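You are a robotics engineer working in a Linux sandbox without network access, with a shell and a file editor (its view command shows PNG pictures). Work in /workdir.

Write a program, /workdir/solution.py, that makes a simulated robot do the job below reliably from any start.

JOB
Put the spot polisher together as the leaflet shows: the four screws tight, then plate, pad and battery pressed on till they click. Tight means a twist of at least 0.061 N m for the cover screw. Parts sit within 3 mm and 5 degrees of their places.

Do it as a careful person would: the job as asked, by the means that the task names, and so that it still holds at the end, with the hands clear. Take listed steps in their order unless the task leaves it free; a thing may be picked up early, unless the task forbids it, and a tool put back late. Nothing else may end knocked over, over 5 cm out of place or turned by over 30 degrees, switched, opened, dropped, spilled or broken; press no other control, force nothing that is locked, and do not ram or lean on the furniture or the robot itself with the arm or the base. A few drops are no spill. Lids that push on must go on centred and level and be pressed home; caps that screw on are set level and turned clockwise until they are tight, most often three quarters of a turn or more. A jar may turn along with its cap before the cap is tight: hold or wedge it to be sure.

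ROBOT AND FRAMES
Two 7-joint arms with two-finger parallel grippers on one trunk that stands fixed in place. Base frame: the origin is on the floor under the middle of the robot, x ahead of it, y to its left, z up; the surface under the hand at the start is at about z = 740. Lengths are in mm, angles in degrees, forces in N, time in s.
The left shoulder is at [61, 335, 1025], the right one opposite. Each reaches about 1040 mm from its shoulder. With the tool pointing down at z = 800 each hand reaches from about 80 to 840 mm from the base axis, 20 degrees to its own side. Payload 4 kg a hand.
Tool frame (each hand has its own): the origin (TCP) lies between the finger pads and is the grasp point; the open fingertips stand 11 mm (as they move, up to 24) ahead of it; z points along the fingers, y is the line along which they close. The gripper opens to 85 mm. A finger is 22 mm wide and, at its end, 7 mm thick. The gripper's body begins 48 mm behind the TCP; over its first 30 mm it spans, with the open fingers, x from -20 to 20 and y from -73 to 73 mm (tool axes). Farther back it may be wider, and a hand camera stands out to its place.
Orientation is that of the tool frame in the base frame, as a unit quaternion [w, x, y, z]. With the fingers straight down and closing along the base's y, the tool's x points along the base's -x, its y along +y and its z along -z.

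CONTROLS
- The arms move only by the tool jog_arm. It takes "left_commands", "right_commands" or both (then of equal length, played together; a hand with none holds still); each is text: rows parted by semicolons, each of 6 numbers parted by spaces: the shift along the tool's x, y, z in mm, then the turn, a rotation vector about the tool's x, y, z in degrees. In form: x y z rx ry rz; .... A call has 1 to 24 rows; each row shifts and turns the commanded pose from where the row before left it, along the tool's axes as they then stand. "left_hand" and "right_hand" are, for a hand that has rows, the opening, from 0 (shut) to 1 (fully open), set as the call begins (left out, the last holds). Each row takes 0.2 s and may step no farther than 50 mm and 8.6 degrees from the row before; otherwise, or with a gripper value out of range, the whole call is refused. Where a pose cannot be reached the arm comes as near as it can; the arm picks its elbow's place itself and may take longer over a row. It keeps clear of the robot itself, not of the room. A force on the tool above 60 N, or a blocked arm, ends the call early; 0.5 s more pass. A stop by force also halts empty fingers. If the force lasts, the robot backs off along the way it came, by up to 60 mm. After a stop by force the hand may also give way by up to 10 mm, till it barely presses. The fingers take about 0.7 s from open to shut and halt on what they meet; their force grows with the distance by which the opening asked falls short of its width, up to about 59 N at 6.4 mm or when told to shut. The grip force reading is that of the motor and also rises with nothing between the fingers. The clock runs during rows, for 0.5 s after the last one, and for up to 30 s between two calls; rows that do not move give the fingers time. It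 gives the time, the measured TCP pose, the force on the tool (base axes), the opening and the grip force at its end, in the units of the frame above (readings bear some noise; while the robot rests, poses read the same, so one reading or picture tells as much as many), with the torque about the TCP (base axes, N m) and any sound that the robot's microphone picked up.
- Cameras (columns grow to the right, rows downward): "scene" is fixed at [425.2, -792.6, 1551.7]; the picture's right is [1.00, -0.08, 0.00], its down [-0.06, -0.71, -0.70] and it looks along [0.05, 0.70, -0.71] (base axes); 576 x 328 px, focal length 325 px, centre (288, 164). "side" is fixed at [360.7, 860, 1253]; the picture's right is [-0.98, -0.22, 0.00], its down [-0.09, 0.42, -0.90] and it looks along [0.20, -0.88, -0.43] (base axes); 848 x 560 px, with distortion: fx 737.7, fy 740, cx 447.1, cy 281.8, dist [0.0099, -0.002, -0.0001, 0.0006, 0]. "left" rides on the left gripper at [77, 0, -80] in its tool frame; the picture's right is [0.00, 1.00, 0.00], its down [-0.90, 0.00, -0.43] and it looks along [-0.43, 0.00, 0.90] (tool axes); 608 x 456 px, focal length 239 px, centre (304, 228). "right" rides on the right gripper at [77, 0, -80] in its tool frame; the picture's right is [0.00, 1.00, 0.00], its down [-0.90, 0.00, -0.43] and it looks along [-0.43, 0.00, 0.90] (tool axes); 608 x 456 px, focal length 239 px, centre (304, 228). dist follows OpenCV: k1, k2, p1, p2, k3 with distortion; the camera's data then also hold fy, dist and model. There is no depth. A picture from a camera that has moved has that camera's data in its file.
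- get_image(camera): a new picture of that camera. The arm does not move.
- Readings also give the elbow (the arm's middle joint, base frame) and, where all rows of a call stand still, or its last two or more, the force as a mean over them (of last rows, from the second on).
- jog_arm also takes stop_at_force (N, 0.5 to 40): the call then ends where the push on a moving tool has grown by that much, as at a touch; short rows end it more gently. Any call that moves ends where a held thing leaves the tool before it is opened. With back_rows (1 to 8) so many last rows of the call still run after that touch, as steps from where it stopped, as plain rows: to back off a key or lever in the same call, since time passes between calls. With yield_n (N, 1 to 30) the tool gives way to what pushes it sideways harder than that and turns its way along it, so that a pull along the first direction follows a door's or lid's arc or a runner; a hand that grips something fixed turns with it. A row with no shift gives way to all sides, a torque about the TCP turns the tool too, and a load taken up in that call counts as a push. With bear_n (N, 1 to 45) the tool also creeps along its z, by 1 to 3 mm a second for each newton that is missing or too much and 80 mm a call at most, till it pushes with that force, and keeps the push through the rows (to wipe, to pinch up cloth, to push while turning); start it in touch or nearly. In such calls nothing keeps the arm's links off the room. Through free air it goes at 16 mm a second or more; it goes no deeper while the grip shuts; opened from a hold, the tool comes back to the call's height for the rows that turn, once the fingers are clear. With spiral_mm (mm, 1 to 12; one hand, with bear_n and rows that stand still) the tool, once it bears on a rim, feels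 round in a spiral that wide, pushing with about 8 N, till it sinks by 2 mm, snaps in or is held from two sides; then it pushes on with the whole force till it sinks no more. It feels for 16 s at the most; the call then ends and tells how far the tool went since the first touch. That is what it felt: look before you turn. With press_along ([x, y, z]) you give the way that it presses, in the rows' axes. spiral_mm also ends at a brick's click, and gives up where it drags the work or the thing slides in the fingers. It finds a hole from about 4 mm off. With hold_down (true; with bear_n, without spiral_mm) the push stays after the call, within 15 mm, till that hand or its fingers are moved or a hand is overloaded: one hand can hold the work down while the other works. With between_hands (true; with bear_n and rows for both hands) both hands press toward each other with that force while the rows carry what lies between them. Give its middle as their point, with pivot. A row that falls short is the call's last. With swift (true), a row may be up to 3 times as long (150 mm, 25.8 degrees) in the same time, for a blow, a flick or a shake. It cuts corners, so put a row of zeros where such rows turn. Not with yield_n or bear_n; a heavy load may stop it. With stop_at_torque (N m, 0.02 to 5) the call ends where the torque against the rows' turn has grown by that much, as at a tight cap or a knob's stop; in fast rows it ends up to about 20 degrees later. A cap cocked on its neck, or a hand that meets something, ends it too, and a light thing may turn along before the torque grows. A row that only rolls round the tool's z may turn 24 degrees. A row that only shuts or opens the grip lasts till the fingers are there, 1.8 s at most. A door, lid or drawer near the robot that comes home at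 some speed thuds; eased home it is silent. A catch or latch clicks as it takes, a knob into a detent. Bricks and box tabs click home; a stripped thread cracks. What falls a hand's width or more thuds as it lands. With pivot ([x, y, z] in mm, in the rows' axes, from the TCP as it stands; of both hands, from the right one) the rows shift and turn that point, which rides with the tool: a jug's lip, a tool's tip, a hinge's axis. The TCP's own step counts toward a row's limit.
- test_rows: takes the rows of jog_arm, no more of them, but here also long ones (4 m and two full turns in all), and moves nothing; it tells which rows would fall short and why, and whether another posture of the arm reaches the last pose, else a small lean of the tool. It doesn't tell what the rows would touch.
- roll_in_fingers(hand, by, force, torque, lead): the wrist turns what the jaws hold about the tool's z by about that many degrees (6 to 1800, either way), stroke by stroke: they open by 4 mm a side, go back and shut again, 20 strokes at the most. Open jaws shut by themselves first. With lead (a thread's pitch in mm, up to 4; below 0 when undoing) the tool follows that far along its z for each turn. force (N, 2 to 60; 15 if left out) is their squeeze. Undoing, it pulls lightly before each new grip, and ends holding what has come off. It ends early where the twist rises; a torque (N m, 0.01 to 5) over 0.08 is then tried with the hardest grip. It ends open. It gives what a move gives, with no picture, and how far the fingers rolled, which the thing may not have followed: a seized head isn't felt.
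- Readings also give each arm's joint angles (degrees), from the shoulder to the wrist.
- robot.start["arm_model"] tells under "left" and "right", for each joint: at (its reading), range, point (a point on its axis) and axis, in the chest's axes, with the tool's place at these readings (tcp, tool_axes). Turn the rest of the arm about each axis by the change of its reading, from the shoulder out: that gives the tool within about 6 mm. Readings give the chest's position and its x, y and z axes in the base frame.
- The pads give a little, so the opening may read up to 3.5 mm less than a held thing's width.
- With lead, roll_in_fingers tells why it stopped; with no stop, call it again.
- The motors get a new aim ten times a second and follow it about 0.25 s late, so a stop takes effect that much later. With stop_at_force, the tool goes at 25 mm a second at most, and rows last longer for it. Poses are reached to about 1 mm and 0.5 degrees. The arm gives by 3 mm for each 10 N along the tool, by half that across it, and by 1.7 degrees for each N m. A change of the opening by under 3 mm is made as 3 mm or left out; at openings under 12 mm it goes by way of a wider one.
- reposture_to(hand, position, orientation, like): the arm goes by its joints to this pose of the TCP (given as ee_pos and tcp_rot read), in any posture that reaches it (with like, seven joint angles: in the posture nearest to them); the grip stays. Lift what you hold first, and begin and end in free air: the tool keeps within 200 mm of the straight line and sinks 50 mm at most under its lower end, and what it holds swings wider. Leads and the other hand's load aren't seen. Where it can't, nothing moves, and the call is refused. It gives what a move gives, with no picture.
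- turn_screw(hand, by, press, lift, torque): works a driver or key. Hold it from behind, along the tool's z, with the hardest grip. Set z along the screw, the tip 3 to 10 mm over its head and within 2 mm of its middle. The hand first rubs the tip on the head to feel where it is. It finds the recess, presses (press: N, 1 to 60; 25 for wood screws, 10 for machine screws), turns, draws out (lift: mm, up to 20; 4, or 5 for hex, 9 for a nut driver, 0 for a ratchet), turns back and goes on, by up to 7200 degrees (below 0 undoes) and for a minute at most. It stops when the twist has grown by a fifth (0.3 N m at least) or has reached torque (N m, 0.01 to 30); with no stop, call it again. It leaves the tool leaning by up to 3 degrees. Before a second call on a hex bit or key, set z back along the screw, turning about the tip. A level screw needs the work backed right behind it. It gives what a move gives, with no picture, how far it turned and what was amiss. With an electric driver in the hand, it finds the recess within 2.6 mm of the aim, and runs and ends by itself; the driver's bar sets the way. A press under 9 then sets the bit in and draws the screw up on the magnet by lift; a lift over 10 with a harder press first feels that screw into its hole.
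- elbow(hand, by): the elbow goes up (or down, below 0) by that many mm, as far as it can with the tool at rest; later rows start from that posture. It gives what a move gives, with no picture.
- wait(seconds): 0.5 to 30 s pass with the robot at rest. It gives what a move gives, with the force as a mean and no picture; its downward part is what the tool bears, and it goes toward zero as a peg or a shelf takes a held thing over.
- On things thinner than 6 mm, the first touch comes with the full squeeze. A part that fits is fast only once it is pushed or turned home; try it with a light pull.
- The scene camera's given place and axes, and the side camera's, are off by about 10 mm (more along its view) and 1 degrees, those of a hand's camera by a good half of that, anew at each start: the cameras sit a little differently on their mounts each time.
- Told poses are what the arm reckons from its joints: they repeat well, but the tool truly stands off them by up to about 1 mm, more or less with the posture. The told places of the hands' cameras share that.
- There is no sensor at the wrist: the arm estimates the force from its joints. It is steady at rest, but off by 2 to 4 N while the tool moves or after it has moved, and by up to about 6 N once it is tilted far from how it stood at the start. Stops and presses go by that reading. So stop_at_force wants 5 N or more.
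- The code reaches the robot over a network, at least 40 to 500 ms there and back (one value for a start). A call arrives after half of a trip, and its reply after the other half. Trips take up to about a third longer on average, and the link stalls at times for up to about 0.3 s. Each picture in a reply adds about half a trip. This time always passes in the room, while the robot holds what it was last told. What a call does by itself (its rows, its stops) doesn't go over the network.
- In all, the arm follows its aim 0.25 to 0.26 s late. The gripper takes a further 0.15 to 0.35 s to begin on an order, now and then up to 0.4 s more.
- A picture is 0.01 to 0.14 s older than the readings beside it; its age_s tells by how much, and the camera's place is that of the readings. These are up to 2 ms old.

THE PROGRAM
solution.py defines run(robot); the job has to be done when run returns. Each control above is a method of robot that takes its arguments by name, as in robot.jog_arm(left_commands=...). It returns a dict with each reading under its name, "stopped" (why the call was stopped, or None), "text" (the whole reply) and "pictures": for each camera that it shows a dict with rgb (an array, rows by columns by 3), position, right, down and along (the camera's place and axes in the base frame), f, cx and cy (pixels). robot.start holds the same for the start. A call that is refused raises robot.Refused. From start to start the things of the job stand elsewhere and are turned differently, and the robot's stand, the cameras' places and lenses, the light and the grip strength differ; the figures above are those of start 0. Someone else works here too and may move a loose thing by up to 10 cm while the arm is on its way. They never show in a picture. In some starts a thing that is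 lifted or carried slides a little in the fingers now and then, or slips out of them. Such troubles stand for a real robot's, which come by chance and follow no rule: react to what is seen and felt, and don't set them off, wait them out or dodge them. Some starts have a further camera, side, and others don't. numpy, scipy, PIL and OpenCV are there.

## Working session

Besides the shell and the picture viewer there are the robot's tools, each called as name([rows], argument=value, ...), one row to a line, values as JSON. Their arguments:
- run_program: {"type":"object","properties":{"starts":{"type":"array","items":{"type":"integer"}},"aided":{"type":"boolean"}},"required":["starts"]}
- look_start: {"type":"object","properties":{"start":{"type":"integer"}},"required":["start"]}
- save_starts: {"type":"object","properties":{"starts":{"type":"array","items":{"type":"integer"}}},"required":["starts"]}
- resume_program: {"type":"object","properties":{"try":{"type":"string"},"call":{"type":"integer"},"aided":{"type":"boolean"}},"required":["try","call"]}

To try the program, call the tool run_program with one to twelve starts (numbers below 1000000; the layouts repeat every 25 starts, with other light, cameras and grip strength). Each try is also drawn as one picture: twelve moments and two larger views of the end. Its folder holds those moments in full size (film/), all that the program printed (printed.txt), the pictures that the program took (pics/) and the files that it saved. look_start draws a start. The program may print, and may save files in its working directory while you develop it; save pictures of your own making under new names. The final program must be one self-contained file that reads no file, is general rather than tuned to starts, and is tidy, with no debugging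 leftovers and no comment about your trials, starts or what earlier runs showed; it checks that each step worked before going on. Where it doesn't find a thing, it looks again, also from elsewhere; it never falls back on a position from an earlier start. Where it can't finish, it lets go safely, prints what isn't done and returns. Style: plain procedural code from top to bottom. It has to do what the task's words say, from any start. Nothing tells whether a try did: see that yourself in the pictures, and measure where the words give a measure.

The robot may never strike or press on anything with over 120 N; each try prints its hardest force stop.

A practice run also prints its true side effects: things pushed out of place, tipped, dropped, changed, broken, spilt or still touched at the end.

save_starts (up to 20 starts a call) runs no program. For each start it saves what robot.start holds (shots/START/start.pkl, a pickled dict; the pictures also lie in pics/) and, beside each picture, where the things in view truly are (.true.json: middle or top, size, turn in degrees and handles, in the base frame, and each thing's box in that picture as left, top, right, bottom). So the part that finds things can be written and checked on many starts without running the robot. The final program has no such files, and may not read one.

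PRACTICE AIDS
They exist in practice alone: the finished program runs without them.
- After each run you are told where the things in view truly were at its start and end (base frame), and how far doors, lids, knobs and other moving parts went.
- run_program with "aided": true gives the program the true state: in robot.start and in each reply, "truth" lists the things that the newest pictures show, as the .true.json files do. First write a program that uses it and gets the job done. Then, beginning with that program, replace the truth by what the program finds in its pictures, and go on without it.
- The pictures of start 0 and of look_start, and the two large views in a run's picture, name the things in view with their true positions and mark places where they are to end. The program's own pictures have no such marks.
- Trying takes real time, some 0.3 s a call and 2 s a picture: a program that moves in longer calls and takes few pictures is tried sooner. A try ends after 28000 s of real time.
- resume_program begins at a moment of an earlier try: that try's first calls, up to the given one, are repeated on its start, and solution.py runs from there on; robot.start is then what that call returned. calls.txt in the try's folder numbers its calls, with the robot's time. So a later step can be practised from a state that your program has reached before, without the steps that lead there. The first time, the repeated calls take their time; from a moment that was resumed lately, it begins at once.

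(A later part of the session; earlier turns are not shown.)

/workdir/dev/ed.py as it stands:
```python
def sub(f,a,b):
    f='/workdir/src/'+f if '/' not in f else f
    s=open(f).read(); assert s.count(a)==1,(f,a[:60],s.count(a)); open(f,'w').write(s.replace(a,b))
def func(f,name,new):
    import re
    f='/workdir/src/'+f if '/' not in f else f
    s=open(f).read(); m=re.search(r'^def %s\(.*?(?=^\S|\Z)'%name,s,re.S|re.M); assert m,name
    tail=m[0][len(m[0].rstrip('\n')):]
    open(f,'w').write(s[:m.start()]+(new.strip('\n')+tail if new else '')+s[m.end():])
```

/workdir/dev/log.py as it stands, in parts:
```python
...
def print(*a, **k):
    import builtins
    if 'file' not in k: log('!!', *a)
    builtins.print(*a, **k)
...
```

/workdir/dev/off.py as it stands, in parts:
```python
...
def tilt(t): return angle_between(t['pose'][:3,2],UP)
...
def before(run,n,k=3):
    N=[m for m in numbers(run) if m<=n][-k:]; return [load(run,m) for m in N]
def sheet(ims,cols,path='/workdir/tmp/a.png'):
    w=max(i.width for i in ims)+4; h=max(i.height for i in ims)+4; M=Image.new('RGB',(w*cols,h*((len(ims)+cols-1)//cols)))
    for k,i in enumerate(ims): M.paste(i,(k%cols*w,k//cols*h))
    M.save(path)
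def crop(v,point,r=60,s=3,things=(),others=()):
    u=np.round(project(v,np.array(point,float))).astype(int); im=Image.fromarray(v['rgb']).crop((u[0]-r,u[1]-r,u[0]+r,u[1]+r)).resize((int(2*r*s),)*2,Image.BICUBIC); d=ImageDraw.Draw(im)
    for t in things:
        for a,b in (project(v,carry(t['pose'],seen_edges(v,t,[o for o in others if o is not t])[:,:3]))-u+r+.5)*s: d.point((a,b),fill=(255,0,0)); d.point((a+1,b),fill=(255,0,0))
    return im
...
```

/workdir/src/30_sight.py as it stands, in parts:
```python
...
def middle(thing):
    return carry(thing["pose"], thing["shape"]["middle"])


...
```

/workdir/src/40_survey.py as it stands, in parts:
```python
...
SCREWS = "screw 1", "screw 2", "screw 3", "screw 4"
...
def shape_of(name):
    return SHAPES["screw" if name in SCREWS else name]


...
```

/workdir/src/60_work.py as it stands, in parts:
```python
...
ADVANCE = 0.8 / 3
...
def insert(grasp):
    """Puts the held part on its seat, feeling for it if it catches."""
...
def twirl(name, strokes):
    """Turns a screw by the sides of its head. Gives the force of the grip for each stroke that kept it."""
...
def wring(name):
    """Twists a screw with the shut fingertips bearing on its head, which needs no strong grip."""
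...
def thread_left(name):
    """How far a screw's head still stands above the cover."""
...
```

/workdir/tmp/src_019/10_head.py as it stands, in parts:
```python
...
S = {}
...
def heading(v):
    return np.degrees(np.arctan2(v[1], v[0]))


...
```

```bash
cd /workdir; cat src/60_work.py; cat dev/log.py; cat dev/off.py
```

```text
# ---------------------------------------------------------------- taking and placing

TOUCH = 9.0
ADVANCE = 0.8 / 3


def withdraw(hand, width=None):
    """Opens the fingers if asked, and backs the hand out along them."""
    if width is not None:
        S["held"] = None
        stay(hand, width)
    move(hand, [S["aim"][hand] @ shift(z=-BACK_OFF)], 12, rests=2)
    resync(hand, where(hand))


def take(grasp):
    name, hand = grasp["name"], grasp["hand"]
    thing = S["things"][name]
    travel(hand, thing["pose"] @ grasp["hold"] @ shift(z=-BACK_OFF), grasp["opening"])
    view, others = look(hand), all_but(name)
    adjust([(view, thing)], [(thing, [0.8, 0.8, 0.2, 0.2, 0.2, 1.5])], others, (3, 2, 1.5))
    backdrop(view, others)
    evidence = max(merit([view], thing["shape"], thing["pose"]), clarity([view], thing, others))
    if evidence < POOR and len(seen_edges(view, thing, others)) > 30:
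        raise Trouble("the %s is no longer where it was" % name)
    T = thing["pose"] @ grasp["hold"]
    move(hand, [T @ shift(z=-20), T], 10, rests=2, stop_at_force=TOUCH)
    short = carry(inv(T), S["aim"][hand][:3, 3])
    if norm(short) > 2:
        withdraw(hand)
        raise Trouble("the fingers met something on their way to the %s" % name)
    stay(hand, thing["shape"].get("soft", 0))
    if not (opening(hand) > 3 if "rough" in grasp else -3.5 < opening(hand) - grasp["width"] < 2 + 3 * ("soft" in thing["shape"])):
        withdraw(hand, grasp["opening"])
        raise Trouble("the fingers did not close on the %s as they should" % name)
    S["held"] = dict(hand=hand, name=name, hold=grasp["hold"] @ shift(short[0], 0, short[2]), width=opening(hand))
    arrive(hand, move(hand, [shift(z=25) @ S["aim"][hand]], 8, rests=1))
    resync(hand, where(hand))


def hover(goal):
    """Brings the held part over its goal, just clear of what is there. Gives the height."""
    hand, name, hold = (S["held"][key] for key in ("hand", "name", "hold"))
    points = np.vstack([gripper(round(opening(hand)))["skin"], carry(inv(hold), shape_of(name)["skin"])])
    rise = max(12.0, rise_needed(goal @ hold, points, roof(all_but(name), 8)) - 3)
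    travel(hand, shift(z=rise) @ goal @ hold)
    return rise


def check_hold():
    """Finds from a picture how the hand stands to the polisher, and how the part sits in the fingers."""
    hand, name, hold = (S["held"][key] for key in ("hand", "name", "hold"))
    view, shape, others, fits = look(hand), shape_of(name), all_but(name), []
    if "soft" in shape:
        return
    for twist in range(-12, 13, 4) if shape["turns"] == 4 else [0]:
        thing = dict(shape=shape, pose=view["tool"] @ inv(hold) @ turn(z=twist),
                     grip=view["tool"] @ shift(z=tip_reach(opening(hand)) - 5))
        adjust([(view, thing)], [(thing, [0.6, 0.2, 0.4, 0.3, 1, 2])], others, (3, 2, 1.5, 1.5))
        fits.append((clarity([view], thing, others) - abs(twist) / 200, thing["pose"]))
    S["held"]["hold"] = inv(max(fits, key=lambda fit: fit[0])[1]) @ view["tool"]


def lower(goal, rise, further):
    """Lowers the held part to its goal till it touches. Gives how far above the goal it stays."""
    hand, T = S["held"]["hand"], goal @ S["held"]["hold"]
    move(hand, [shift(z=rise - 5) @ T, shift(z=-further) @ T], 10, rests=2, stop_at_force=TOUCH)
    return where(hand)[2, 3] - T[2, 3]


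def approach(hand, T, width):
    """Brings the empty fingers just above a pose. Gives the force that the arm reads there, in free air."""
    travel(hand, shift(z=20) @ T, width)
    look(hand)
    return np.array(move(hand, [shift(z=4) @ T], rests=3)[hand + "_mean force"])


def bear_down(hand, T, zero, depth, hardest=52):
    """Pushes straight down from T, harder and harder, till something clicks. Gives the aims on the way."""
    trail = [T, shift(z=-2) @ T]
    while not S["clicked"] and len(trail) < 30:
        reply = jog(hand, trail[-1:] * 3)
        force, astray = reply[hand + "_mean force"] - zero, (where(hand) - T)[:3, 3]
        if reply["stopped"]:
            return [S["aim"][hand]]
        if force[2] > hardest or astray[2] < -depth:
            return trail
        trail.append(shift(*0.12 * force[:2] - 0.6 * astray[:2], -3 if force[2] < hardest - 10 else -1.5) @ trail[-1])
    return trail[:-1]


def insert(grasp):
    """Puts the held part on its seat, feeling for it if it catches."""
    name, hand, goal = grasp["name"], grasp["hand"], grasp["goal"]
    shape = shape_of(name)
    for may_feel in "click" not in shape, True:
        rise = hover(goal)
        check_hold()
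        T, zero = goal @ S["held"]["hold"], np.array(S["reading"][hand + "_force"])
        if not np.isfinite(strain(hand, T)) or apart(T, goal @ grasp["hold"])[1] > 15:
            break
        high = lower(goal, rise, 0 if "drops" in shape else 2)
        if high > 1.3 and may_feel and "soft" not in shape:
            stay(hand, rows=3, bear_n=8, spiral_mm=3, press_along=(-T[2, :3]).tolist())
            high = where(hand)[2, 3] - T[2, 3] - 0.5
        if high < 1.3 or S["clicked"] or "soft" in shape:
            if "tippy" in shape:
                bear_down(hand, T, zero, shape["click"] + 2)
                move(hand, [shift(z=where(hand)[2, 3] - T[2, 3] + 1) @ T], 8, rests=1)
            S["things"][name].update(pose=shift(z=seats(name)[0][2, 3] - goal[2, 3] - S["clicked"] * shape.get("click", 0)) @ goal, placed=True)
            return
        arrive(hand, move(hand, [shift(z=rise) @ T], 10, rests=2))
        resync(hand, where(hand))
    raise Trouble("the %s does not go onto its seat" % name)


def set_down(goal, width):
    hand, name = S["held"]["hand"], S["held"]["name"]
    lower(goal, hover(goal), 1)
    S["things"][name]["pose"] = goal
    withdraw(hand, width)


def unload():
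    """Puts down, at a clear spot, a part that could not be seated."""
    if S["held"]:
        hand, name, hold, width = (S["held"][key] for key in ("hand", "name", "hold", "width"))
        span = max(width, shape_of(name)["grips"][0]["width"] * ("soft" in shape_of(name)))
        choices = stagings(name, hold, [(spot, np.zeros(12)) for spot in free_spots(name)])
        choices = [(cost + rise, shift(z=rise) @ P) for cost, P in choices for rise in (0, 2, 6)]
        end = cheapest(hand, dict(span=span, width=width), hold, choices, room_for(name))
        if not np.isfinite(end["cost"]):
            raise Lost("there is nowhere to put the %s down" % name)
        set_down(end["goal"], end["release"])


def shove(hand, start, end):
    travel(hand, shift(z=25) @ start, 0)
    if not move(hand, [start], 10, stop_at_force=TOUCH)["stopped"]:
        move(hand, [end], 10, stop_at_force=TOUCH)
    move(hand, [shift(z=30) @ S["aim"][hand]], 10, rests=2)
    resync(hand, where(hand))


# ---------------------------------------------------------------- the steps of the job

def seated(name):
    """Whether a part was seen on its seat. If so, its pose is set to that."""
    thing, shape = S["things"][name], shape_of(name)
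    for P in seats(name):
        P = min((P @ turn(z=360 * k / shape["turns"]) for k in range(shape["turns"])), key=lambda Q: apart(Q, thing["pose"])[1])
        across = norm((middle(thing) - carry(P, shape["middle"]))[:2])
        above = carry(thing["pose"], shape["skin"])[:, 2].max() - P[2, 3] - shape["size"][2]
        sinks = shape.get("click", 0) + shape.get("thread", 0)
        if across < 2.2 and -2 - sinks < above < 1.8 and tilt(thing) < 6 and (shape["turns"] > 1 or apart(P, thing["pose"])[1] < 3.5):
            thing["pose"] = P
            return True
    return False


def mount(name, shunned):
    """Looks at a part and, unless it is seated, does the next thing that brings it there."""
    locate(name)
    if seated(name):
        return True
    grasp = plan(name, shunned, False)
    push = plan_shove(name) if not grasp and len(shunned) % 4 < 3 else None
    if push:
        shunned.append((None, push[1]))
        shove(*push)
        return False
    grasp = grasp or plan(name, shunned, True)
    if not grasp:
        shunned.append((None, DOWN))
        raise Trouble("there is no way to get at the %s" % name)
    shunned.append((grasp["hand"], S["things"][name]["pose"] @ grasp["hold"]))
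    S["clicked"] = False
    take(grasp)
    if grasp["final"]:
        insert(grasp)
        withdraw(grasp["hand"], grasp["release"])
    else:
        shunned.clear()
        set_down(grasp["goal"], grasp["release"])
    return False


def stroke(name, height, aside):
    """A hand and its poses for a third of a turn clockwise about a screw, at a height above the cover's underside."""
    place = np.r_[S["things"][name]["pose"][:2, 3], S["things"]["cover"]["pose"][2, 3] + height]
    inward, choices = heading(S["things"]["body"]["pose"][:3, 3] - place), []
    for hand, (facing, side) in itertools.product(HANDS, ((0, -aside), (180, aside))):
        arc = [tool_pose(place, inward + facing + angle) @ shift(x=side) for angle in range(60, -61, -20)]
        choices.append((max(strain(hand, T) for T in arc) - 0.3 * (hand in S["busy"]), hand, arc))
    return min(choices, key=lambda choice: choice[0])[1:]


def twirl(name, strokes):
    """Turns a screw by the sides of its head. Gives the force of the grip for each stroke that kept it."""
    hand, arc = stroke(name, 6.7 + tip_reach(8), 6)
    travel(hand, shift(z=25) @ arc[3], 14)
    look(hand)
    reply = move(hand, [shift(z=15) @ arc[3], arc[3]], 10, stop_at_force=TOUCH)
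    if reply["stopped"] and where(hand)[2, 3] > arc[3][2, 3] + 1.5:
        withdraw(hand)
        raise Trouble("the fingers met something on their way to %s" % name)
    jog(hand, arc[2::-1], swift=True)
    grips = []
    while len(grips) < strokes and not jog(hand, [S["aim"][hand], *arc[1:]], 0, swift=True)["stopped"] and opening(hand) > 6:
        grips.append(S["reading"][hand + "_grip_force"])
        if jog(hand, [S["aim"][hand], *arc[-2::-1]], 13, swift=True)["stopped"]:
            break
        if apart(where(hand), S["aim"][hand])[0] > 1.2:
            resync(hand, where(hand))
            move(hand, arc[:1])
    withdraw(hand, 13)
    return grips


def wring(name):
    """Twists a screw with the shut fingertips bearing on its head, which needs no strong grip."""
    hand, arc = stroke(name, 11 + tip_reach(0), 0)
    load = bear_down(hand, arc[0], approach(hand, arc[0], 0), 3, 44)[-1] @ inv(arc[0])
    for _ in range(3):
        arrive(hand, move(hand, [load @ arc[0], load @ arc[-1], shift(z=4) @ arc[-1], shift(z=4) @ arc[0]], 8))
    withdraw(hand)


def thread_left(name):
    """How far a screw's head still stands above the cover."""
    thing, others = S["things"][name], all_but(name)
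    views = look_around(carry(thing["pose"], [(0, 0, 24)]), name)
    for view in views:
        backdrop(view, others)
    home = thing["pose"].copy()
    home[2, 3] = S["things"]["body"]["pose"][2, 3] + thing["shape"]["seat"][2, 3] - thing["shape"]["thread"]
    poses = np.array([shift(z=rise) @ home for rise in np.arange(-0.5, 8, 0.5)])
    thing["pose"] = poses[np.argmax(glance(views, thing["shape"], poses, 0.5))]
    adjust([(view, thing) for view in views], [(thing, [0.3, 0.3, 1, 0, 0, 0])], others, (2, 1.5, 1.5))
    return thing["pose"][2, 3] - home[2, 3]


def tighten(name, last_grips):
    """Runs a screw down. It is tight once its head was seen on the cover and the fingers have since slid round it.

    They slide at about 0.003 N m for each newton of their grip, or of their push on the head."""
    height = thread_left(name) if last_grips else shape_of(name)["thread"]
    if height > 0.5:
        last_grips[:] = [0]
        twirl(name, round(height / ADVANCE) + 1)
        return False
    last_grips += twirl(name, 5 - len(last_grips))
    if len(last_grips) == 5 and min(last_grips[1:]) < 44:
        wring(name)
    return len(last_grips) == 5


def press(name, shunned):
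    """Presses a seated part down with the fingertips, harder and harder, till it clicks."""
    if S["clicked"]:
        return mount(name, shunned) and S["clicked"]
    if shunned and not mount(name, shunned):
        return False
    thing = S["things"][name]
    width, top = thing["shape"]["press"]
    place = carry(thing["pose"], (0, 0, top + tip_reach(width)))
    hand, T = min(((hand, tool_pose(place, yaw)) for hand in HANDS for yaw in range(-90, 91, 30)), key=lambda choice: strain(*choice))
    trail = bear_down(hand, T, approach(hand, T, width), thing["shape"]["click"] + 6)
    move(hand, [*trail[::-2], shift(z=25) @ T], rests=2)
    resync(hand, where(hand))
    shunned.append((hand, T))
    return False


def persist(step, name, tries):
    """Repeats a step till it has checked out."""
    notes = []
    for _ in range(tries):
        try:
            unload()
            if step(name, notes):
                return
        except Trouble as trouble:
            print("%s; trying again" % trouble)
    raise Lost("the work on the %s does not check out" % name)


def look_over(_, views):
    S["things"].clear()
    views += survey(950 - 3 * len(views) % 40, 5 * len(views) % 50)
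    calibrate(S["first views"] + views)
    take_stock(S["first views"] + views, EASIEST_FIRST)
    return True


def begin(robot):
    S.clear()
    S.update(robot=robot, reading=dict(robot.start), things={}, table=740.0, rng=np.random.default_rng(0), clicked=False, held=None, missed=[],
             busy=set(HANDS), offset={hand: np.zeros(3) for hand in HANDS}, lens={hand: dict(pose=np.eye(4)) for hand in HANDS},
             shoulder={hand: np.array([61.0, 335.0 * SIDE[hand], 1025.0]) for hand in HANDS})
    pictures = robot.start["pictures"]
    S["aim"] = {hand: where(hand) for hand in HANDS}
    S["bias"] = {hand: (told_pose(pictures[hand]) @ inv(MOUNT) - where(hand))[:3, 3] for hand in HANDS}
    S["first views"] = [develop(hand, pictures[hand], opening(hand)) for hand in HANDS]


def finish():
    """Leaves nothing in the fingers and both hands clear of the work."""
    for _ in range(3):
        try:
            unload()
            for hand in HANDS:
                travel(hand, PARKING[hand], 85)
            return
        except (Trouble, Lost) as trouble:
            print(trouble)


STEPS = [(look_over, "table", 3), *((mount, name, 14) for name in ("red bearing", "spindle", "cover", *SCREWS)),
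         *((tighten, name, 12) for name in SCREWS),
         *((mount, name, 14) for name in ("blue bearing", "spacer", "counterweight", "shroud")),
         *((step, name, tries) for name in ("plate", "pad", "battery") for step, tries in ((mount, 14), (press, 8)))]


def run(robot):
    begin(robot)
    for number, step in enumerate(STEPS):
        try:
            persist(*step)
        except Lost as reason:
            print("Stopped: %s. Not done: %s." % (reason, ", ".join("%s %s" % (s.__name__, name) for s, name, _ in STEPS[number:])))
            break
    else:
        print("The spot polisher is assembled.")
    finish()


# ================================================================ development logging
import pickle, os, time, traceback
np.set_printoptions(precision=1, suppress=True, linewidth=200)
D = dict(n=0, clock=0, truth=[], t0=time.time(), views=[], last={})
TRUE = {'red bearing': 'small red bearing', 'spindle': 'spindle gear', 'cover': 'gear cover', 'blue bearing': 'large blue bearing', 'spacer': 'spindle spacer',
        'counterweight': 'brass counterweight', 'shroud': 'head shroud', 'plate': 'backing plate', 'pad': 'spot pad', 'battery': 'slim battery pack'}
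def log(*a): print('%4d %4.0f %4.0f' % (D['n'], D['clock'], time.time() - D['t0']), *a, file=open('log.txt', 'a'))
class Proxy:
    def __init__(self, robot): self.robot, self.start, self.Refused = robot, robot.start, robot.Refused
    def __getattr__(self, name):
        def f(**args):
            r = getattr(self.robot, name)(**args); D['n'] += 1; D['clock'] = r.get('clock', D['clock']); D['last'] = r
            if name == 'get_image' and D['clock'] > D.get('deadline', 1e9): D['deadline'] = 1e9; raise Lost('dev timeout')
            if r.get('truth') is not None and name == 'get_image': D['truth'] = r['truth']
            if name == 'jog_arm':
                h = 'left' if 'left_commands' in args else 'right'; rows = np.array([x.split() for x in args[h + '_commands'].split(';')], float)
                print(D['n'], h, len(rows), rows.sum(0), {k: v for k, v in args.items() if 'commands' not in k}, 'aim0', S['aim'][h][:3, 3], '->', S['offset'][h] + r[h + '_ee_pos'], 'F', r[h + '_force'], 'w', r[h + '_grip_width'], r[h + '_grip_force'],
                      'J', np.round(r[h + '_joint angles']), (r['stopped'] or '')[:70], file=open('jogs.txt', 'a'))
            if name == 'reposture_to': log('      REPOSTURE', args['hand'], r['stopped'])
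            if r.get('heard'): log('      heard', r['heard'])
            if r.get('stopped') and 'stop_at_force' not in args: log('      STOP', r['stopped'][:150])
            if 'out of reach' in r['text']: log('      REACH')
            if 'spiral_mm' in args: log('      spiral:', [l for l in r['text'].split('\n') if not l.startswith(('left', 'right', 'chest', 'clock', 'truth'))][:3])
            return r
        return f
def box_middle(thing):
    p = carry(thing['pose'], thing['shape']['skin']); return (p.min(0) + p.max(0)) / 2
def versus(name, thing):
    c = box_middle(thing); T = [t for t in D['truth'] if t['name'] == TRUE.get(name, 'cover screw')]
    s = '%s tilt %.1f hd %.0f yaw %.1f' % (c, tilt(thing), heading(thing['pose'][:3, 2]), heading(thing['pose'][:3, 0]))
    if T:
        t = min(T, key=lambda t: norm(np.array(t['centre']) - c)); s += ' | err %s true tilt %s yaw %s' % (c - t['centre'], t['tilt'], t['yaw'])
    return s
def after(fn):
    def deco(hook):
        old = globals()[fn]
        def new(*a, **k):
            t = time.time(); r = old(*a, **k); D['dt'] = time.time() - t; hook(r, *a, **k); return r
        new.__name__ = fn; globals()[fn] = new
        for i, s in enumerate(STEPS):
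            if s[0] is old: STEPS[i] = (new, *s[1:])
    return deco
def state():
    return dict({k: S[k] for k in ('table', 'clicked', 'held', 'busy', 'offset', 'lens', 'aim', 'bias', 'reading')},
                things={k: t['pose'] for k, t in S['things'].items()}, call=D['n'])
@after('look')
def _(v, hand): pickle.dump(dict(state(), hand=hand, width=v['width'], pose=v['pose'], tool=v['tool'], f=v['f'], centre=v['centre'], truth=D['truth']), open('v%04d.pkl' % D['n'], 'wb'))
@after('take_stock')
def _(r, views, names, least=0):
    log('stock', 'table %.1f' % S['table'], 'H', S['things']['body']['pose'][:3, 3], 'missing', [n for n in names if n not in S['things']],
        ' '.join('%.2f' % S['things'][n]['merit'] for n in names if n in S['things']), '%.0fs' % D['dt'])
@after('recognise')
def _(r, name, views, known): log('  seen', name, '%d views' % len(views), r and 'merit %.2f %s' % (r['merit'], versus(name, r)), '%.0fs' % D['dt'])
@after('seated')
def _(r, name): r and log('  SEATED', name)
@after('plan')
def _(p, name, shunned, bold):
    if not p: return log('  no plan')
    x = S['things'][name]; G = p['hold']; c = carry(inv(G), [0, 0, 20.5] if name in SCREWS else x['shape']['middle'])
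    log('  plan %s%s w%.0f pitch%.0f lean%.0f x%.1f d%.1f o%.0f/%.0f c%.1f' % (p['hand'], '' if p['final'] else ' CLAMP' if 'rough' in p else ' STAGE', p['width'], np.degrees(np.arctan2(G[2, 0], -G[2, 2])),
        angle_between((x['pose'] @ G)[:3, 2], -UP), c[0], tip_reach(p['width']) - c[2], p['opening'], p['release'], p['cost']), p['goal'][:3, 3], '%.0fs' % D['dt'])
@after('shove')
def _(r, hand, a, b): log('  shoved', hand, a[:3, 3], b[:3, 3], S['aim'][hand][:3, 3])
@after('merit')
def _(r, *a): D['merit'] = r
@after('take')
def _(r, g): log('  took merit %.2f' % D['merit'], 'w', opening(g['hand']), 'g', S['reading'][g['hand'] + '_grip_force'], 'short', (inv(g['hold']) @ S['held']['hold'])[:3, 3], 'offset', S['offset'][g['hand']])
_check_hold = check_hold
def check_hold():
    old = S['held']['hold']
    try: _check_hold()
    finally:
        h = S['held']; d = inv(h['hold']) @ old; x = dict(shape=shape_of(h['name']), pose=S['aim'][h['hand']] @ inv(h['hold'])); m = carry(inv(old), x['shape']['middle'])
        log('  hold', 'slid', carry(d, m) - m, rotvec(d), 'w', opening(h['hand']), 'g', S['reading'][h['hand'] + '_grip_force'], 'offset', S['offset'][h['hand']], versus(h['name'], x))
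@after('lower')
def _(r, goal, rise, further):
    h = S['held']['hand']; log('  lower from %.0f high %.1f' % (rise, r), (where(h) - goal @ S['held']['hold'])[:2, 3], 'F', D['last'][h + '_force'], (D['last']['stopped'] or '')[:50])
@after('thread_left')
def _(r, name): log('  thread left %.2f' % r, versus(name, S['things'][name]))
@after('twirl')
def _(r, name, n): look(min(S['busy'])); log('  twirled', len(r), 'of', n, 'grips', r and (min(r), max(r)), truth_yaw(name))
@after('wring')
def _(r, name): look(min(S['busy'])); log('  wrung', truth_yaw(name))
def truth_yaw(name):
    return [t['yaw'] for t in D['truth'] if t['name'] == 'cover screw' and norm((t['centre'] - middle(S['things'][name]))[:2]) < 5]
@after('jog')
def _(r, hand, poses, *a, **k):
    if any(f.name == 'bear_down' for f in traceback.extract_stack()[-4:-2]):
        log('    press aim', S['aim'][hand][:3, 3], 'at', where(hand)[:3, 3], 'F', r.get(hand + '_mean force'))
def print(*a, **k):
    import builtins
    if 'file' not in k: log('!!', *a)
    builtins.print(*a, **k)
_persist = persist
def persist(step, name, tries):
    log('==', step.__name__, name); pickle.dump(dict(state(), left=len(STEPS) - [s[:2] for s in STEPS].index((step, name))), open('s%04d.pkl' % D['n'], 'wb'))
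    D['deadline'] = D['clock'] + (LIMIT if D['clock'] else 1e9); _persist(step, name, tries); D['deadline'] = 1e9
_run, _begin = run, begin
def begin(robot):
    if not RESUME: return _begin(robot)
    d = pickle.load(open('/workdir/runs/' + RESUME, 'rb'))
    S.update(d, missed=[], robot=robot, rng=np.random.default_rng(0), shoulder={h: np.array([61.0, 335.0 * SIDE[h], 1025.0]) for h in HANDS},
             things={k: dict(shape=shape_of(k), pose=p) for k, p in d['things'].items()})
    D['n'] = d['call']; del STEPS[:-d['left']]
    if UNTIL: del STEPS[[s[1] for s in STEPS].index(UNTIL):]
def run(robot):
    if UNTIL and not RESUME: del STEPS[[s[1] for s in STEPS].index(UNTIL):]
    if SKIP: STEPS[:] = [s for s in STEPS if s[0].__name__ not in SKIP and s[1].replace(' ', '') not in SKIP]
    try: _run(Proxy(robot))
    except Exception: log(traceback.format_exc()); raise
import sys,glob,pickle,time,os
sys.path.insert(0,'/workdir/dev')
from PIL import Image, ImageDraw
for _p in sorted(glob.glob('/workdir/src/*.py')): exec(compile(open(_p).read(),_p,'exec'))
from an import montage
np.set_printoptions(precision=2,suppress=True,linewidth=170)
NAMES={'small red bearing':'red bearing','spindle gear':'spindle','gear cover':'cover','cover screw':'screw','large blue bearing':'blue bearing','spindle spacer':'spacer','brass counterweight':'counterweight','head shroud':'shroud','backing plate':'plate','spot pad':'pad','slim battery pack':'battery'}
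def reset():
    S.clear(); M=shift(77,0,-80); M[:3,:3]=np.array([[0,1,0],[-0.9026,0,-0.4305],[-0.4305,0,0.9026]]).T
    S.update(offset={h:np.zeros(3) for h in HANDS},clicked=False,missed=[],bias={h:np.zeros(3) for h in HANDS},lens={h:dict(pose=np.eye(4)) for h in HANDS},things={},table=740.,rng=np.random.default_rng(0),shoulder={h:np.array([61,335.*SIDE[h],1025]) for h in HANDS})
def mk(o):
    p=dict(o['pic'])
    if p['rgb'].ndim<3: p['rgb']=cv2.imdecode(p['rgb'],1)
    v=develop(o['hand'],p,o['width']); v['rgb']=p['rgb']; v['truth']=o.get('truth'); v['read']=o['tool']; return v
def lviews(run,name):
    O=pickle.load(open(f'/workdir/runs/{run}/{name}.pkl','rb'))
    if name=='survey':
        for o in O[:2]: S['bias'][o['hand']]=(told_pose(o['pic'])@inv(MOUNT))[:3,3]-o['tool'][:3,3]
    return [mk(o) for o in O]
def truth(start):
    out={}
    for f in glob.glob(f'/workdir/shots/{start%25}/pics/*.true.json'):
        import json
        j=json.load(open(f))
        for t in (j if isinstance(j,list) else j.get('things',j)): out[(t['name'],tuple(t['centre']))]=t
    return list(out.values())
def overlay(v,things,s=3,crop=None,pad=10,others=(),size=450):
    U=[project(v,carry(t['pose'],seen_edges(v,t,[o for o in others if o is not t])[:,:3])) for t in things]
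    u=np.vstack(U)
    if len(u)==0: return Image.new('RGB',(10,10))
    if crop is None: lo=np.floor(u.min(0)-pad).astype(int);hi=np.ceil(u.max(0)+pad).astype(int)
    else: lo,hi=np.array(crop[:2]),np.array(crop[2:])
    s=min(s,size/max(hi-lo))
    im=Image.fromarray(v['rgb']).crop((*lo,*hi));im=im.resize((int(im.width*s),int(im.height*s)),Image.BICUBIC);d=ImageDraw.Draw(im)
    for a,b in (u-lo+.5)*s: d.point((a,b),fill=(255,0,0)); d.point((a+1,b),fill=(0,255,0)); d.point((a,b+1),fill=(0,255,255))
    return im

RUNS=['008_start%d'%k for k in (0,1,4,5,6,7,9,14,17,18,20,22)]
def truths(V):
    out={}
    for v in V:
        for t in v['truth'] or []: out[(t['name'],)+tuple(np.round(np.array(t['centre'])/ (1 if t['name']=='cover screw' else 1e4)))]=t
    return list(out.values())
def true_fixture(T):
    H=np.array([t['centre'] for t in T if t['name']=='tee hex key'][0])+[-25,435,0]; H[2]=740
    return {k:dict(shape=SHAPES[k],pose=shift(*H+d)) for k,d in (('body',[0,0,0]),('key stand',[0,-390,0]),('block',[130,-350,0]))}
def mid(t): return carry(t['pose'],t['shape']['middle'])
def tilt(t): return angle_between(t['pose'][:3,2],UP)
def restore(run):
    reset(); V=lviews(run,'survey'); d=pickle.load(open(f'/workdir/tmp/{run}.pkl','rb'))
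    for h in HANDS: S['lens'][h]['pose']=d['lens'][h]
    for v,p in zip(V,d['views']): v['pose']=p
    S['table']=d['table']; S['things']={k:dict(shape=shape_of(k),pose=p) for k,p in d['things'].items()}
    return V
def best_views(V,x,n=2):
    sc=[len(seen_edges(v,x,[t for t in S['things'].values() if t is not x]))/norm(camera(v)[:3,3]-mid(x))**2 for v in V]
    return [V[i] for i in np.argsort(sc)[::-1][:n]]
def load(run,n,state=True):
    d=pickle.load(open(f'/workdir/runs/{run}/v{n:04d}.pkl','rb'))
    if state:
        reset(); S.update({k:d[k] for k in ('table','held','offset','lens','aim','bias','reading','busy')}); S['things']={k:dict(shape=shape_of(k),pose=p) for k,p in d['things'].items()}
    fs=sorted((f for f in glob.glob(f'/workdir/runs/{run}/pics/*.png') if '/000_' not in f),key=lambda f:int(os.path.basename(f).split('_')[0]))
    k=len(fs)-len(numbers(run)); f=fs[(k if k>2 else 0)+numbers(run).index(n)]; assert d['hand'] in f[-10:]
    rgb=np.array(Image.open(f).convert('RGB')); P=d['pose']
    v=develop(d['hand'],dict(rgb=rgb,position=P[:3,3],right=P[:3,0],down=P[:3,1],along=P[:3,2],f=d['f'],cx=d['centre'][0]+.5,cy=d['centre'][1]+.5),d['width'])
    v['pose']=P; v['tool']=v['gripper']['pose']=d['tool']; v['rgb']=rgb; v['truth']=d['truth']; v['n']=n; v['held']=d['held']; v['things']=d['things']
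    return v
def numbers(run): return sorted(int(f[-8:-4]) for f in glob.glob(f'/workdir/runs/{run}/v[0-9]*.pkl'))
def before(run,n,k=3):
    N=[m for m in numbers(run) if m<=n][-k:]; return [load(run,m) for m in N]
def sheet(ims,cols,path='/workdir/tmp/a.png'):
    w=max(i.width for i in ims)+4; h=max(i.height for i in ims)+4; M=Image.new('RGB',(w*cols,h*((len(ims)+cols-1)//cols)))
    for k,i in enumerate(ims): M.paste(i,(k%cols*w,k//cols*h))
    M.save(path)
def crop(v,point,r=60,s=3,things=(),others=()):
    u=np.round(project(v,np.array(point,float))).astype(int); im=Image.fromarray(v['rgb']).crop((u[0]-r,u[1]-r,u[0]+r,u[1]+r)).resize((int(2*r*s),)*2,Image.BICUBIC); d=ImageDraw.Draw(im)
    for t in things:
        for a,b in (project(v,carry(t['pose'],seen_edges(v,t,[o for o in others if o is not t])[:,:3]))-u+r+.5)*s: d.point((a,b),fill=(255,0,0)); d.point((a+1,b),fill=(255,0,0))
    return im
PICOFF=2
```

```bash
cd /workdir; ls runs | tail -12; cat dev/hist.py; cat dev/lg.py; for r in runs/024_start22 runs/023_start14 runs/024_start14; do [ -d $r ] && python3 dev/lg.py $(basename $r) | grep "==\|twirled\|wrung\|thread" | cut -c1-150; done
```

```text
020_start7
020_start9
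021_start12
021_start5
021_start7
021_start9
022_start12
023_start12
024_start12
024_start14
024_start21
024_start22
import sys,glob,pickle
run,key=sys.argv[1:3]; last=None; lo=int(sys.argv[3]) if len(sys.argv)>3 else 0
for f in sorted(glob.glob(f'/workdir/runs/{run}/v[0-9]*.pkl')):
    n=int(f[-8:-4])
    if n<lo: continue
    T=[(t['centre'],t['yaw'],t['tilt']) for t in pickle.load(open(f,'rb'))['truth'] if key in t['name']]
    if T and T!=last: print(n,*T); last=T
import sys,re
run=sys.argv[1]; lo=int(sys.argv[2]) if len(sys.argv)>2 else 0; hi=int(sys.argv[3]) if len(sys.argv)>3 else 1e9
for l in open(f'/workdir/runs/{run}/log.txt'):
    m=re.match(r'\s*(\d+)\s+(\d+)\s+(\d+) (.*)',l)
    if not m: print(l.rstrip()[:200]); continue
    if not lo<=int(m[1])<=hi or 'STOP stopped in row 3' in l and 'sank' in l or 'SEATED' in l: continue
    s=re.sub(r' +',' ',m[4]).replace('[ ','[').replace(' ]',']').replace(' views merit','v').replace('true tilt','T').replace(' tilt',' t')
    s=re.sub(r"spiral: \['the \w+ tool went since the first touch: (.*?)', 'stopped in row \d+ \(\w+ hand\): (.{25}).*",r'spiral \1 \2',s)
    s=re.sub(r'stopped in row.*force.*','STOPF',s); s=re.sub(r' hd \S+','',s)
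    print(m[1],m[2],s[:190])
0 0 == look_over table
28 52 == mount red bearing
75 215 == mount spindle
102 274 == mount cover
130 331 == mount screw 1
157 394 == mount screw 2
185 456 == mount screw 3
290 760 == mount screw 4
373 970 == tighten screw 1
429 1114  twirled 19 of 20 grips (47.4, 48.5) [58.0]
437 1130  thread left -0.52 [608.1 66.5 802.3] t 0.0 yaw 60.0 | err [1.1 -0.5 0.3] T 0 yaw 58.0
454 1171  twirled 4 of 4 grips (47.4, 48.2) [54.0]
454 1171 == tighten screw 2
509 1312  twirled 20 of 20 grips (47.1, 48.3) [-68.0]
517 1326  thread left -0.30 [608.1 12.4 802.5] t 0.0 yaw -60.0 | err [1.1 -0.6 0.5] T 0 yaw -68.0
533 1357  twirled 4 of 4 grips (47.4, 48.0) [-71.0]
533 1357 == tighten screw 3
587 1487  twirled 20 of 20 grips (46.9, 48.5) [133.0]
595 1499  thread left -0.39 [554.1 66.5 802.4] t 0.0 yaw 150.0 | err [1.1 -0.5 0.4] T 0 yaw 133.0
612 1535  twirled 4 of 4 grips (47.8, 48.5) [131.0]
612 1535 == tighten screw 4
665 1666  twirled 19 of 20 grips (47.4, 48.2) [-121.0]
671 1675  thread left -0.56 [554. 12.5 802.2] t 0.0 yaw -90.0 | err [1. -0.5 0.2] T 0 yaw -121.0
688 1709  twirled 4 of 4 grips (47.5, 48.1) [-124.0]
688 1709 == mount blue bearing
716 1767 == mount spacer
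743 1821 == mount counterweight
785 1907 == mount shroud
811 1958 == mount plate
837 2008 == press plate
856 2044 == mount pad
906 2144 == press pad
920 2168 == mount battery
958 2236 == press battery
0 0 == look_over table
28 50 == mount red bearing
58 140 == mount spindle
85 201 == mount cover
111 248 == mount screw 1
141 317 == mount screw 2
170 375 == mount screw 3
196 429 == mount screw 4
244 562 == tighten screw 1
295 688  twirled 20 of 20 grips (41.3, 42.3) [-70.0]
303 703  thread left -0.42 [608. 13. 801.9] t 0.0 yaw -60.0 | err [1. -0. -0.1] T 0 yaw -70.0
319 734  twirled 4 of 4 grips (41.4, 42.7) [-73.0]
345 786  wrung [-77.0]
345 786 == tighten screw 2
401 920  twirled 20 of 20 grips (16.3, 42.6) [110.0]
409 932  thread left -0.06 [554. 67.1 802.3] t 0.0 yaw 150.0 | err [1. 0.1 0.3] T 0 yaw 110.0
426 965  twirled 4 of 4 grips (41.2, 42.0) [107.0]
449 1013  wrung [103.0]
449 1013 == tighten screw 3
502 1140  twirled 20 of 20 grips (41.3, 42.3) [-82.0]
510 1151  thread left 0.08 [553.8 13.1 802.4] t 0.0 yaw -90.0 | err [0.8 0.1 0.4] T 0 yaw -82.0
527 1185  twirled 4 of 4 grips (41.2, 42.0) [-84.0]
552 1236  wrung [-88.0]
552 1236 == tighten screw 4
606 1367  twirled 20 of 20 grips (41.4, 42.7) [12.0]
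614 1384  thread left -0.07 [608.1 67. 802.3] t 0.0 yaw 60.0 | err [1.1 -0. 0.3] T 0 yaw 12.0
631 1423  twirled 4 of 4 grips (41.4, 41.9) [11.0]
658 1477  wrung [7.0]
658 1477 == mount blue bearing
687 1535 == mount spacer
713 1584 == mount counterweight
739 1636 == mount shroud
768 1706 == mount plate
802 1770 == press plate
819 1797 == mount pad
846 1853 == press pad
860 1878 == mount battery
896 1935 == press battery
```

```bash
cd /workdir; python3 dev/hist.py 024_start22 screw 425 | cut -c1-200; echo; python3 dev/hist.py 024_start14 screw 290 | cut -c1-200; ls runs/024_start14
```

```text
429 ([607.0, 67.0, 802.0], 58.0, 0) ([553.0, 67.0, 807.0], 164.0, 0) ([553.0, 13.0, 807.0], -103.0, 0) ([607.0, 13.0, 807.0], -39.0, 0)
454 ([607.0, 67.0, 802.0], 54.0, 0) ([553.0, 67.0, 807.0], 164.0, 0) ([553.0, 13.0, 807.0], -103.0, 0) ([607.0, 13.0, 807.0], -39.0, 0)
509 ([607.0, 67.0, 802.0], 59.0, 0) ([553.0, 67.0, 807.0], 164.0, 0) ([553.0, 13.0, 807.0], -103.0, 0) ([607.0, 13.0, 802.0], -68.0, 0)
533 ([607.0, 67.0, 802.0], 59.0, 0) ([553.0, 67.0, 807.0], 164.0, 0) ([553.0, 13.0, 807.0], -103.0, 0) ([607.0, 13.0, 802.0], -71.0, 0)
587 ([607.0, 67.0, 802.0], 66.0, 0) ([553.0, 67.0, 802.0], 133.0, 0) ([553.0, 13.0, 807.0], -103.0, 0) ([607.0, 13.0, 802.0], -65.0, 0)
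612 ([607.0, 67.0, 802.0], 66.0, 0) ([553.0, 67.0, 802.0], 131.0, 0) ([553.0, 13.0, 807.0], -103.0, 0) ([607.0, 13.0, 802.0], -65.0, 0)
665 ([607.0, 67.0, 802.0], 66.0, 0) ([553.0, 67.0, 802.0], 131.0, 0) ([553.0, 13.0, 802.0], -121.0, 0) ([607.0, 13.0, 802.0], -65.0, 0)
688 ([607.0, 67.0, 802.0], 66.0, 0) ([553.0, 67.0, 802.0], 131.0, 0) ([553.0, 13.0, 802.0], -124.0, 0) ([607.0, 13.0, 802.0], -64.0, 0)

295 ([607.0, 13.0, 802.0], -70.0, 0) ([553.0, 13.0, 807.0], -53.0, 0) ([607.0, 67.0, 807.0], 39.0, 0) ([553.0, 67.0, 807.0], 135.0, 0)
319 ([607.0, 13.0, 802.0], -73.0, 0) ([553.0, 13.0, 807.0], -53.0, 0) ([607.0, 67.0, 807.0], 39.0, 0) ([553.0, 67.0, 807.0], 135.0, 0)
345 ([607.0, 13.0, 802.0], -77.0, 0) ([553.0, 13.0, 807.0], -53.0, 0) ([607.0, 67.0, 807.0], 39.0, 0) ([553.0, 67.0, 807.0], 135.0, 0)
401 ([607.0, 13.0, 802.0], -70.0, 0) ([553.0, 13.0, 807.0], -53.0, 0) ([607.0, 67.0, 807.0], 39.0, 0) ([553.0, 67.0, 802.0], 110.0, 0)
426 ([607.0, 13.0, 802.0], -70.0, 0) ([553.0, 13.0, 807.0], -53.0, 0) ([607.0, 67.0, 807.0], 39.0, 0) ([553.0, 67.0, 802.0], 107.0, 0)
449 ([607.0, 13.0, 802.0], -70.0, 0) ([553.0, 13.0, 807.0], -53.0, 0) ([607.0, 67.0, 807.0], 39.0, 0) ([553.0, 67.0, 802.0], 103.0, 0)
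502 ([607.0, 13.0, 802.0], -69.0, 0) ([553.0, 13.0, 802.0], -82.0, 0) ([607.0, 67.0, 807.0], 39.0, 0) ([553.0, 67.0, 802.0], 103.0, 0)
527 ([607.0, 13.0, 802.0], -69.0, 0) ([553.0, 13.0, 802.0], -84.0, 0) ([607.0, 67.0, 807.0], 39.0, 0) ([553.0, 67.0, 802.0], 103.0, 0)
552 ([607.0, 13.0, 802.0], -69.0, 0) ([553.0, 13.0, 802.0], -88.0, 0) ([607.0, 67.0, 807.0], 39.0, 0) ([553.0, 67.0, 802.0], 104.0, 0)
606 ([607.0, 13.0, 802.0], -68.0, 0) ([553.0, 13.0, 802.0], -88.0, 0) ([607.0, 67.0, 802.0], 12.0, 0) ([553.0, 67.0, 802.0], 104.0, 0)
631 ([607.0, 13.0, 802.0], -68.0, 0) ([553.0, 13.0, 802.0], -88.0, 0) ([607.0, 67.0, 802.0], 11.0, 0) ([553.0, 67.0, 802.0], 105.0, 0)
658 ([607.0, 13.0, 802.0], -68.0, 0) ([553.0, 13.0, 802.0], -87.0, 0) ([607.0, 67.0, 802.0], 7.0, 0) ([553.0, 67.0, 802.0], 105.0, 0)
calls.txt
film
film.png
jogs.txt
log.txt
pics
printed.txt
s0000.pkl
s0028.pkl
s0058.pkl
s0085.pkl
s0111.pkl
s0141.pkl
s0170.pkl
s0196.pkl
s0244.pkl
s0345.pkl
s0449.pkl
s0552.pkl
s0658.pkl
s0687.pkl
s0713.pkl
s0739.pkl
s0768.pkl
s0802.pkl
s0819.pkl
s0846.pkl
s0860.pkl
s0896.pkl
solution.py
v0005.pkl
v0007.pkl
v0009.pkl
v0011.pkl
v0013.pkl
v0015.pkl
v0018.pkl
v0020.pkl
v0022.pkl
v0024.pkl
v0026.pkl
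v0028.pkl
v0031.pkl
v0035.pkl
v0038.pkl
v0041.pkl
v0046.pkl
v0052.pkl
v0055.pkl
v0058.pkl
v0061.pkl
v0063.pkl
v0065.pkl
v0068.pkl
v0074.pkl
v0081.pkl
v0083.pkl
v0085.pkl
v0087.pkl
v0090.pkl
v0093.pkl
v0096.pkl
v0101.pkl
v0107.pkl
v0109.pkl
v0111.pkl
v0114.pkl
v0117.pkl
v0120.pkl
v0124.pkl
v0130.pkl
v0136.pkl
v0138.pkl
v0141.pkl
v0144.pkl
v0146.pkl
v0149.pkl
v0153.pkl
v0159.pkl
v0164.pkl
v0167.pkl
v0170.pkl
v0172.pkl
v0175.pkl
v0178.pkl
v0182.pkl
v0187.pkl
v0192.pkl
v0194.pkl
v0196.pkl
v0199.pkl
v0203.pkl
v0206.pkl
v0210.pkl
v0220.pkl
v0223.pkl
v0226.pkl
v0229.pkl
v0234.pkl
v0239.pkl
v0241.pkl
v0244.pkl
v0246.pkl
v0295.pkl
v0298.pkl
v0300.pkl
v0303.pkl
v0305.pkl
v0319.pkl
v0322.pkl
v0345.pkl
v0348.pkl
v0401.pkl
v0404.pkl
v0406.pkl
v0409.pkl
v0412.pkl
v0426.pkl
v0429.pkl
v0449.pkl
v0452.pkl
v0502.pkl
v0505.pkl
v0507.pkl
v0510.pkl
v0513.pkl
v0527.pkl
v0530.pkl
v0552.pkl
v0555.pkl
v0606.pkl
v0609.pkl
v0611.pkl
v0614.pkl
v0617.pkl
v0631.pkl
v0634.pkl
v0658.pkl
v0661.pkl
v0664.pkl
v0667.pkl
v0670.pkl
v0675.pkl
v0681.pkl
v0684.pkl
v0687.pkl
v0689.pkl
v0692.pkl
v0695.pkl
v0698.pkl
v0703.pkl
v0709.pkl
v0711.pkl
v0713.pkl
v0715.pkl
v0718.pkl
v0721.pkl
v0725.pkl
v0730.pkl
v0735.pkl
v0737.pkl
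v0739.pkl
v0742.pkl
v0745.pkl
v0748.pkl
v0751.pkl
v0757.pkl
v0764.pkl
v0766.pkl
v0768.pkl
v0770.pkl
v0773.pkl
v0776.pkl
v0778.pkl
v0781.pkl
v0784.pkl
v0787.pkl
v0793.pkl
v0798.pkl
v0800.pkl
v0802.pkl
v0804.pkl
v0815.pkl
v0817.pkl
v0819.pkl
v0822.pkl
v0825.pkl
v0828.pkl
v0831.pkl
v0836.pkl
v0842.pkl
v0844.pkl
v0846.pkl
v0848.pkl
v0856.pkl
v0858.pkl
v0860.pkl
v0863.pkl
v0866.pkl
v0869.pkl
v0872.pkl
v0877.pkl
v0892.pkl
v0894.pkl
v0896.pkl
v0898.pkl
v0900.pkl
v0902.pkl
```

```bash
cd /workdir
cat > tmp/e1.py <<'E'
import sys; sys.path.insert(0,'dev'); from ed import *
func('src/60_work.py','tighten','''def run_down(name, rounds):
    """Turns a screw in till its head is seen to lie on the cover."""
    height = thread_left(name) if rounds else shape_of(name)["thread"]
    if height > 0.5:
        rounds.append(twirl(name, round(height / ADVANCE) + 1))
    return height <= 0.5


def tighten(name, grips):
    """Twists a screw that is down till the fingers have slid round its head for two turns.

    They slide at about 0.003 N m for each newton of their grip, or of their push on the head."""
    grips += twirl(name, 6 - len(grips))
    if len(grips) == 6 and min(grips[3:]) < 44:
        wring(name)
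    return len(grips) == 6
''')
sub('src/60_work.py','''*((tighten, name, 12) for name in SCREWS),''','''*((step, name, 10) for step in (run_down, tighten) for name in SCREWS),''')
E
python3 tmp/e1.py; cat dev/ed.py; grep -n "def run_down" -A22 src/60_work.py
cat > tmp/t21.py <<'E'
exec(open('/workdir/dev/off.py').read())
V=before('024_start21',267,3)
print({k:(middle(t).round(0),round(tilt(t)),round(heading(t['pose'][:3,2]))) for k,t in S['things'].items()})
sheet([crop(v,middle(S['things']['screw 4']),150,1.5) for v in V],3)
E
python3 tmp/t21.py
```

```text
def sub(f,a,b):
    f='/workdir/src/'+f if '/' not in f else f
    s=open(f).read(); assert s.count(a)==1,(f,a[:60],s.count(a)); open(f,'w').write(s.replace(a,b))
def func(f,name,new):
    import re
    f='/workdir/src/'+f if '/' not in f else f
    s=open(f).read(); m=re.search(r'^def %s\(.*?(?=^\S|\Z)'%name,s,re.S|re.M); assert m,name
    tail=m[0][len(m[0].rstrip('\n')):]
    open(f,'w').write(s[:m.start()]+(new.strip('\n')+tail if new else '')+s[m.end():])
245:def run_down(name, rounds):
246-    """Turns a screw in till its head is seen to lie on the cover."""
247-    height = thread_left(name) if rounds else shape_of(name)["thread"]
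248-    if height > 0.5:
249-        rounds.append(twirl(name, round(height / ADVANCE) + 1))
250-    return height <= 0.5
251-
252-
253-def tighten(name, grips):
254-    """Twists a screw that is down till the fingers have slid round its head for two turns.
255-
256-    They slide at about 0.003 N m for each newton of their grip, or of their push on the head."""
257-    grips += twirl(name, 6 - len(grips))
258-    if len(grips) == 6 and min(grips[3:]) < 44:
259-        wring(name)
260-    return len(grips) == 6
261-
262-
263-def press(name, shunned):
264-    """Presses a seated part down with the fingertips, harder and harder, till it clicks."""
265-    if S["clicked"]:
266-        return mount(name, shunned) and S["clicked"]
267-    if shunned and not mount(name, shunned):
{'body': (array([581., -68., 774.]), 0, -166), 'key stand': (array([ 580., -350.,  796.]), 0, -159), 'block': (array([ 710., -310.,  753.]), 0, -107), 'leaflet': (array([911.,  -3., 877.]), 31, 4), 'pad': (array([ 685., -105.,  752.]), 0, -125), 'shroud': (array([689.,  89., 762.]), 0, -28), 'battery': (array([ 599., -251.,  770.]), 0, -14), 'plate': (array([712., 341., 757.]), 0, 70), 'counterweight': (array([387., 141., 746.]), 0, 116), 'blue bearing': (array([776., -35., 748.]), 0, -159), 'spacer': (array([699.,  11., 746.]), 0, 170), 'screw 4': (array([ 553., -258.,  744.]), 84, 155), 'red bearing': (array([581.,  39., 789.]), 0, -166), 'spindle': (array([581.,  39., 825.]), 0, -166), 'cover': (array([581.,  39., 815.]), 0, -166), 'screw 1': (array([608.,  12., 808.]), 0, -166), 'screw 2': (array([554.,  66., 808.]), 0, -166), 'screw 3': (array([554.,  12., 808.]), 0, -166)}
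```

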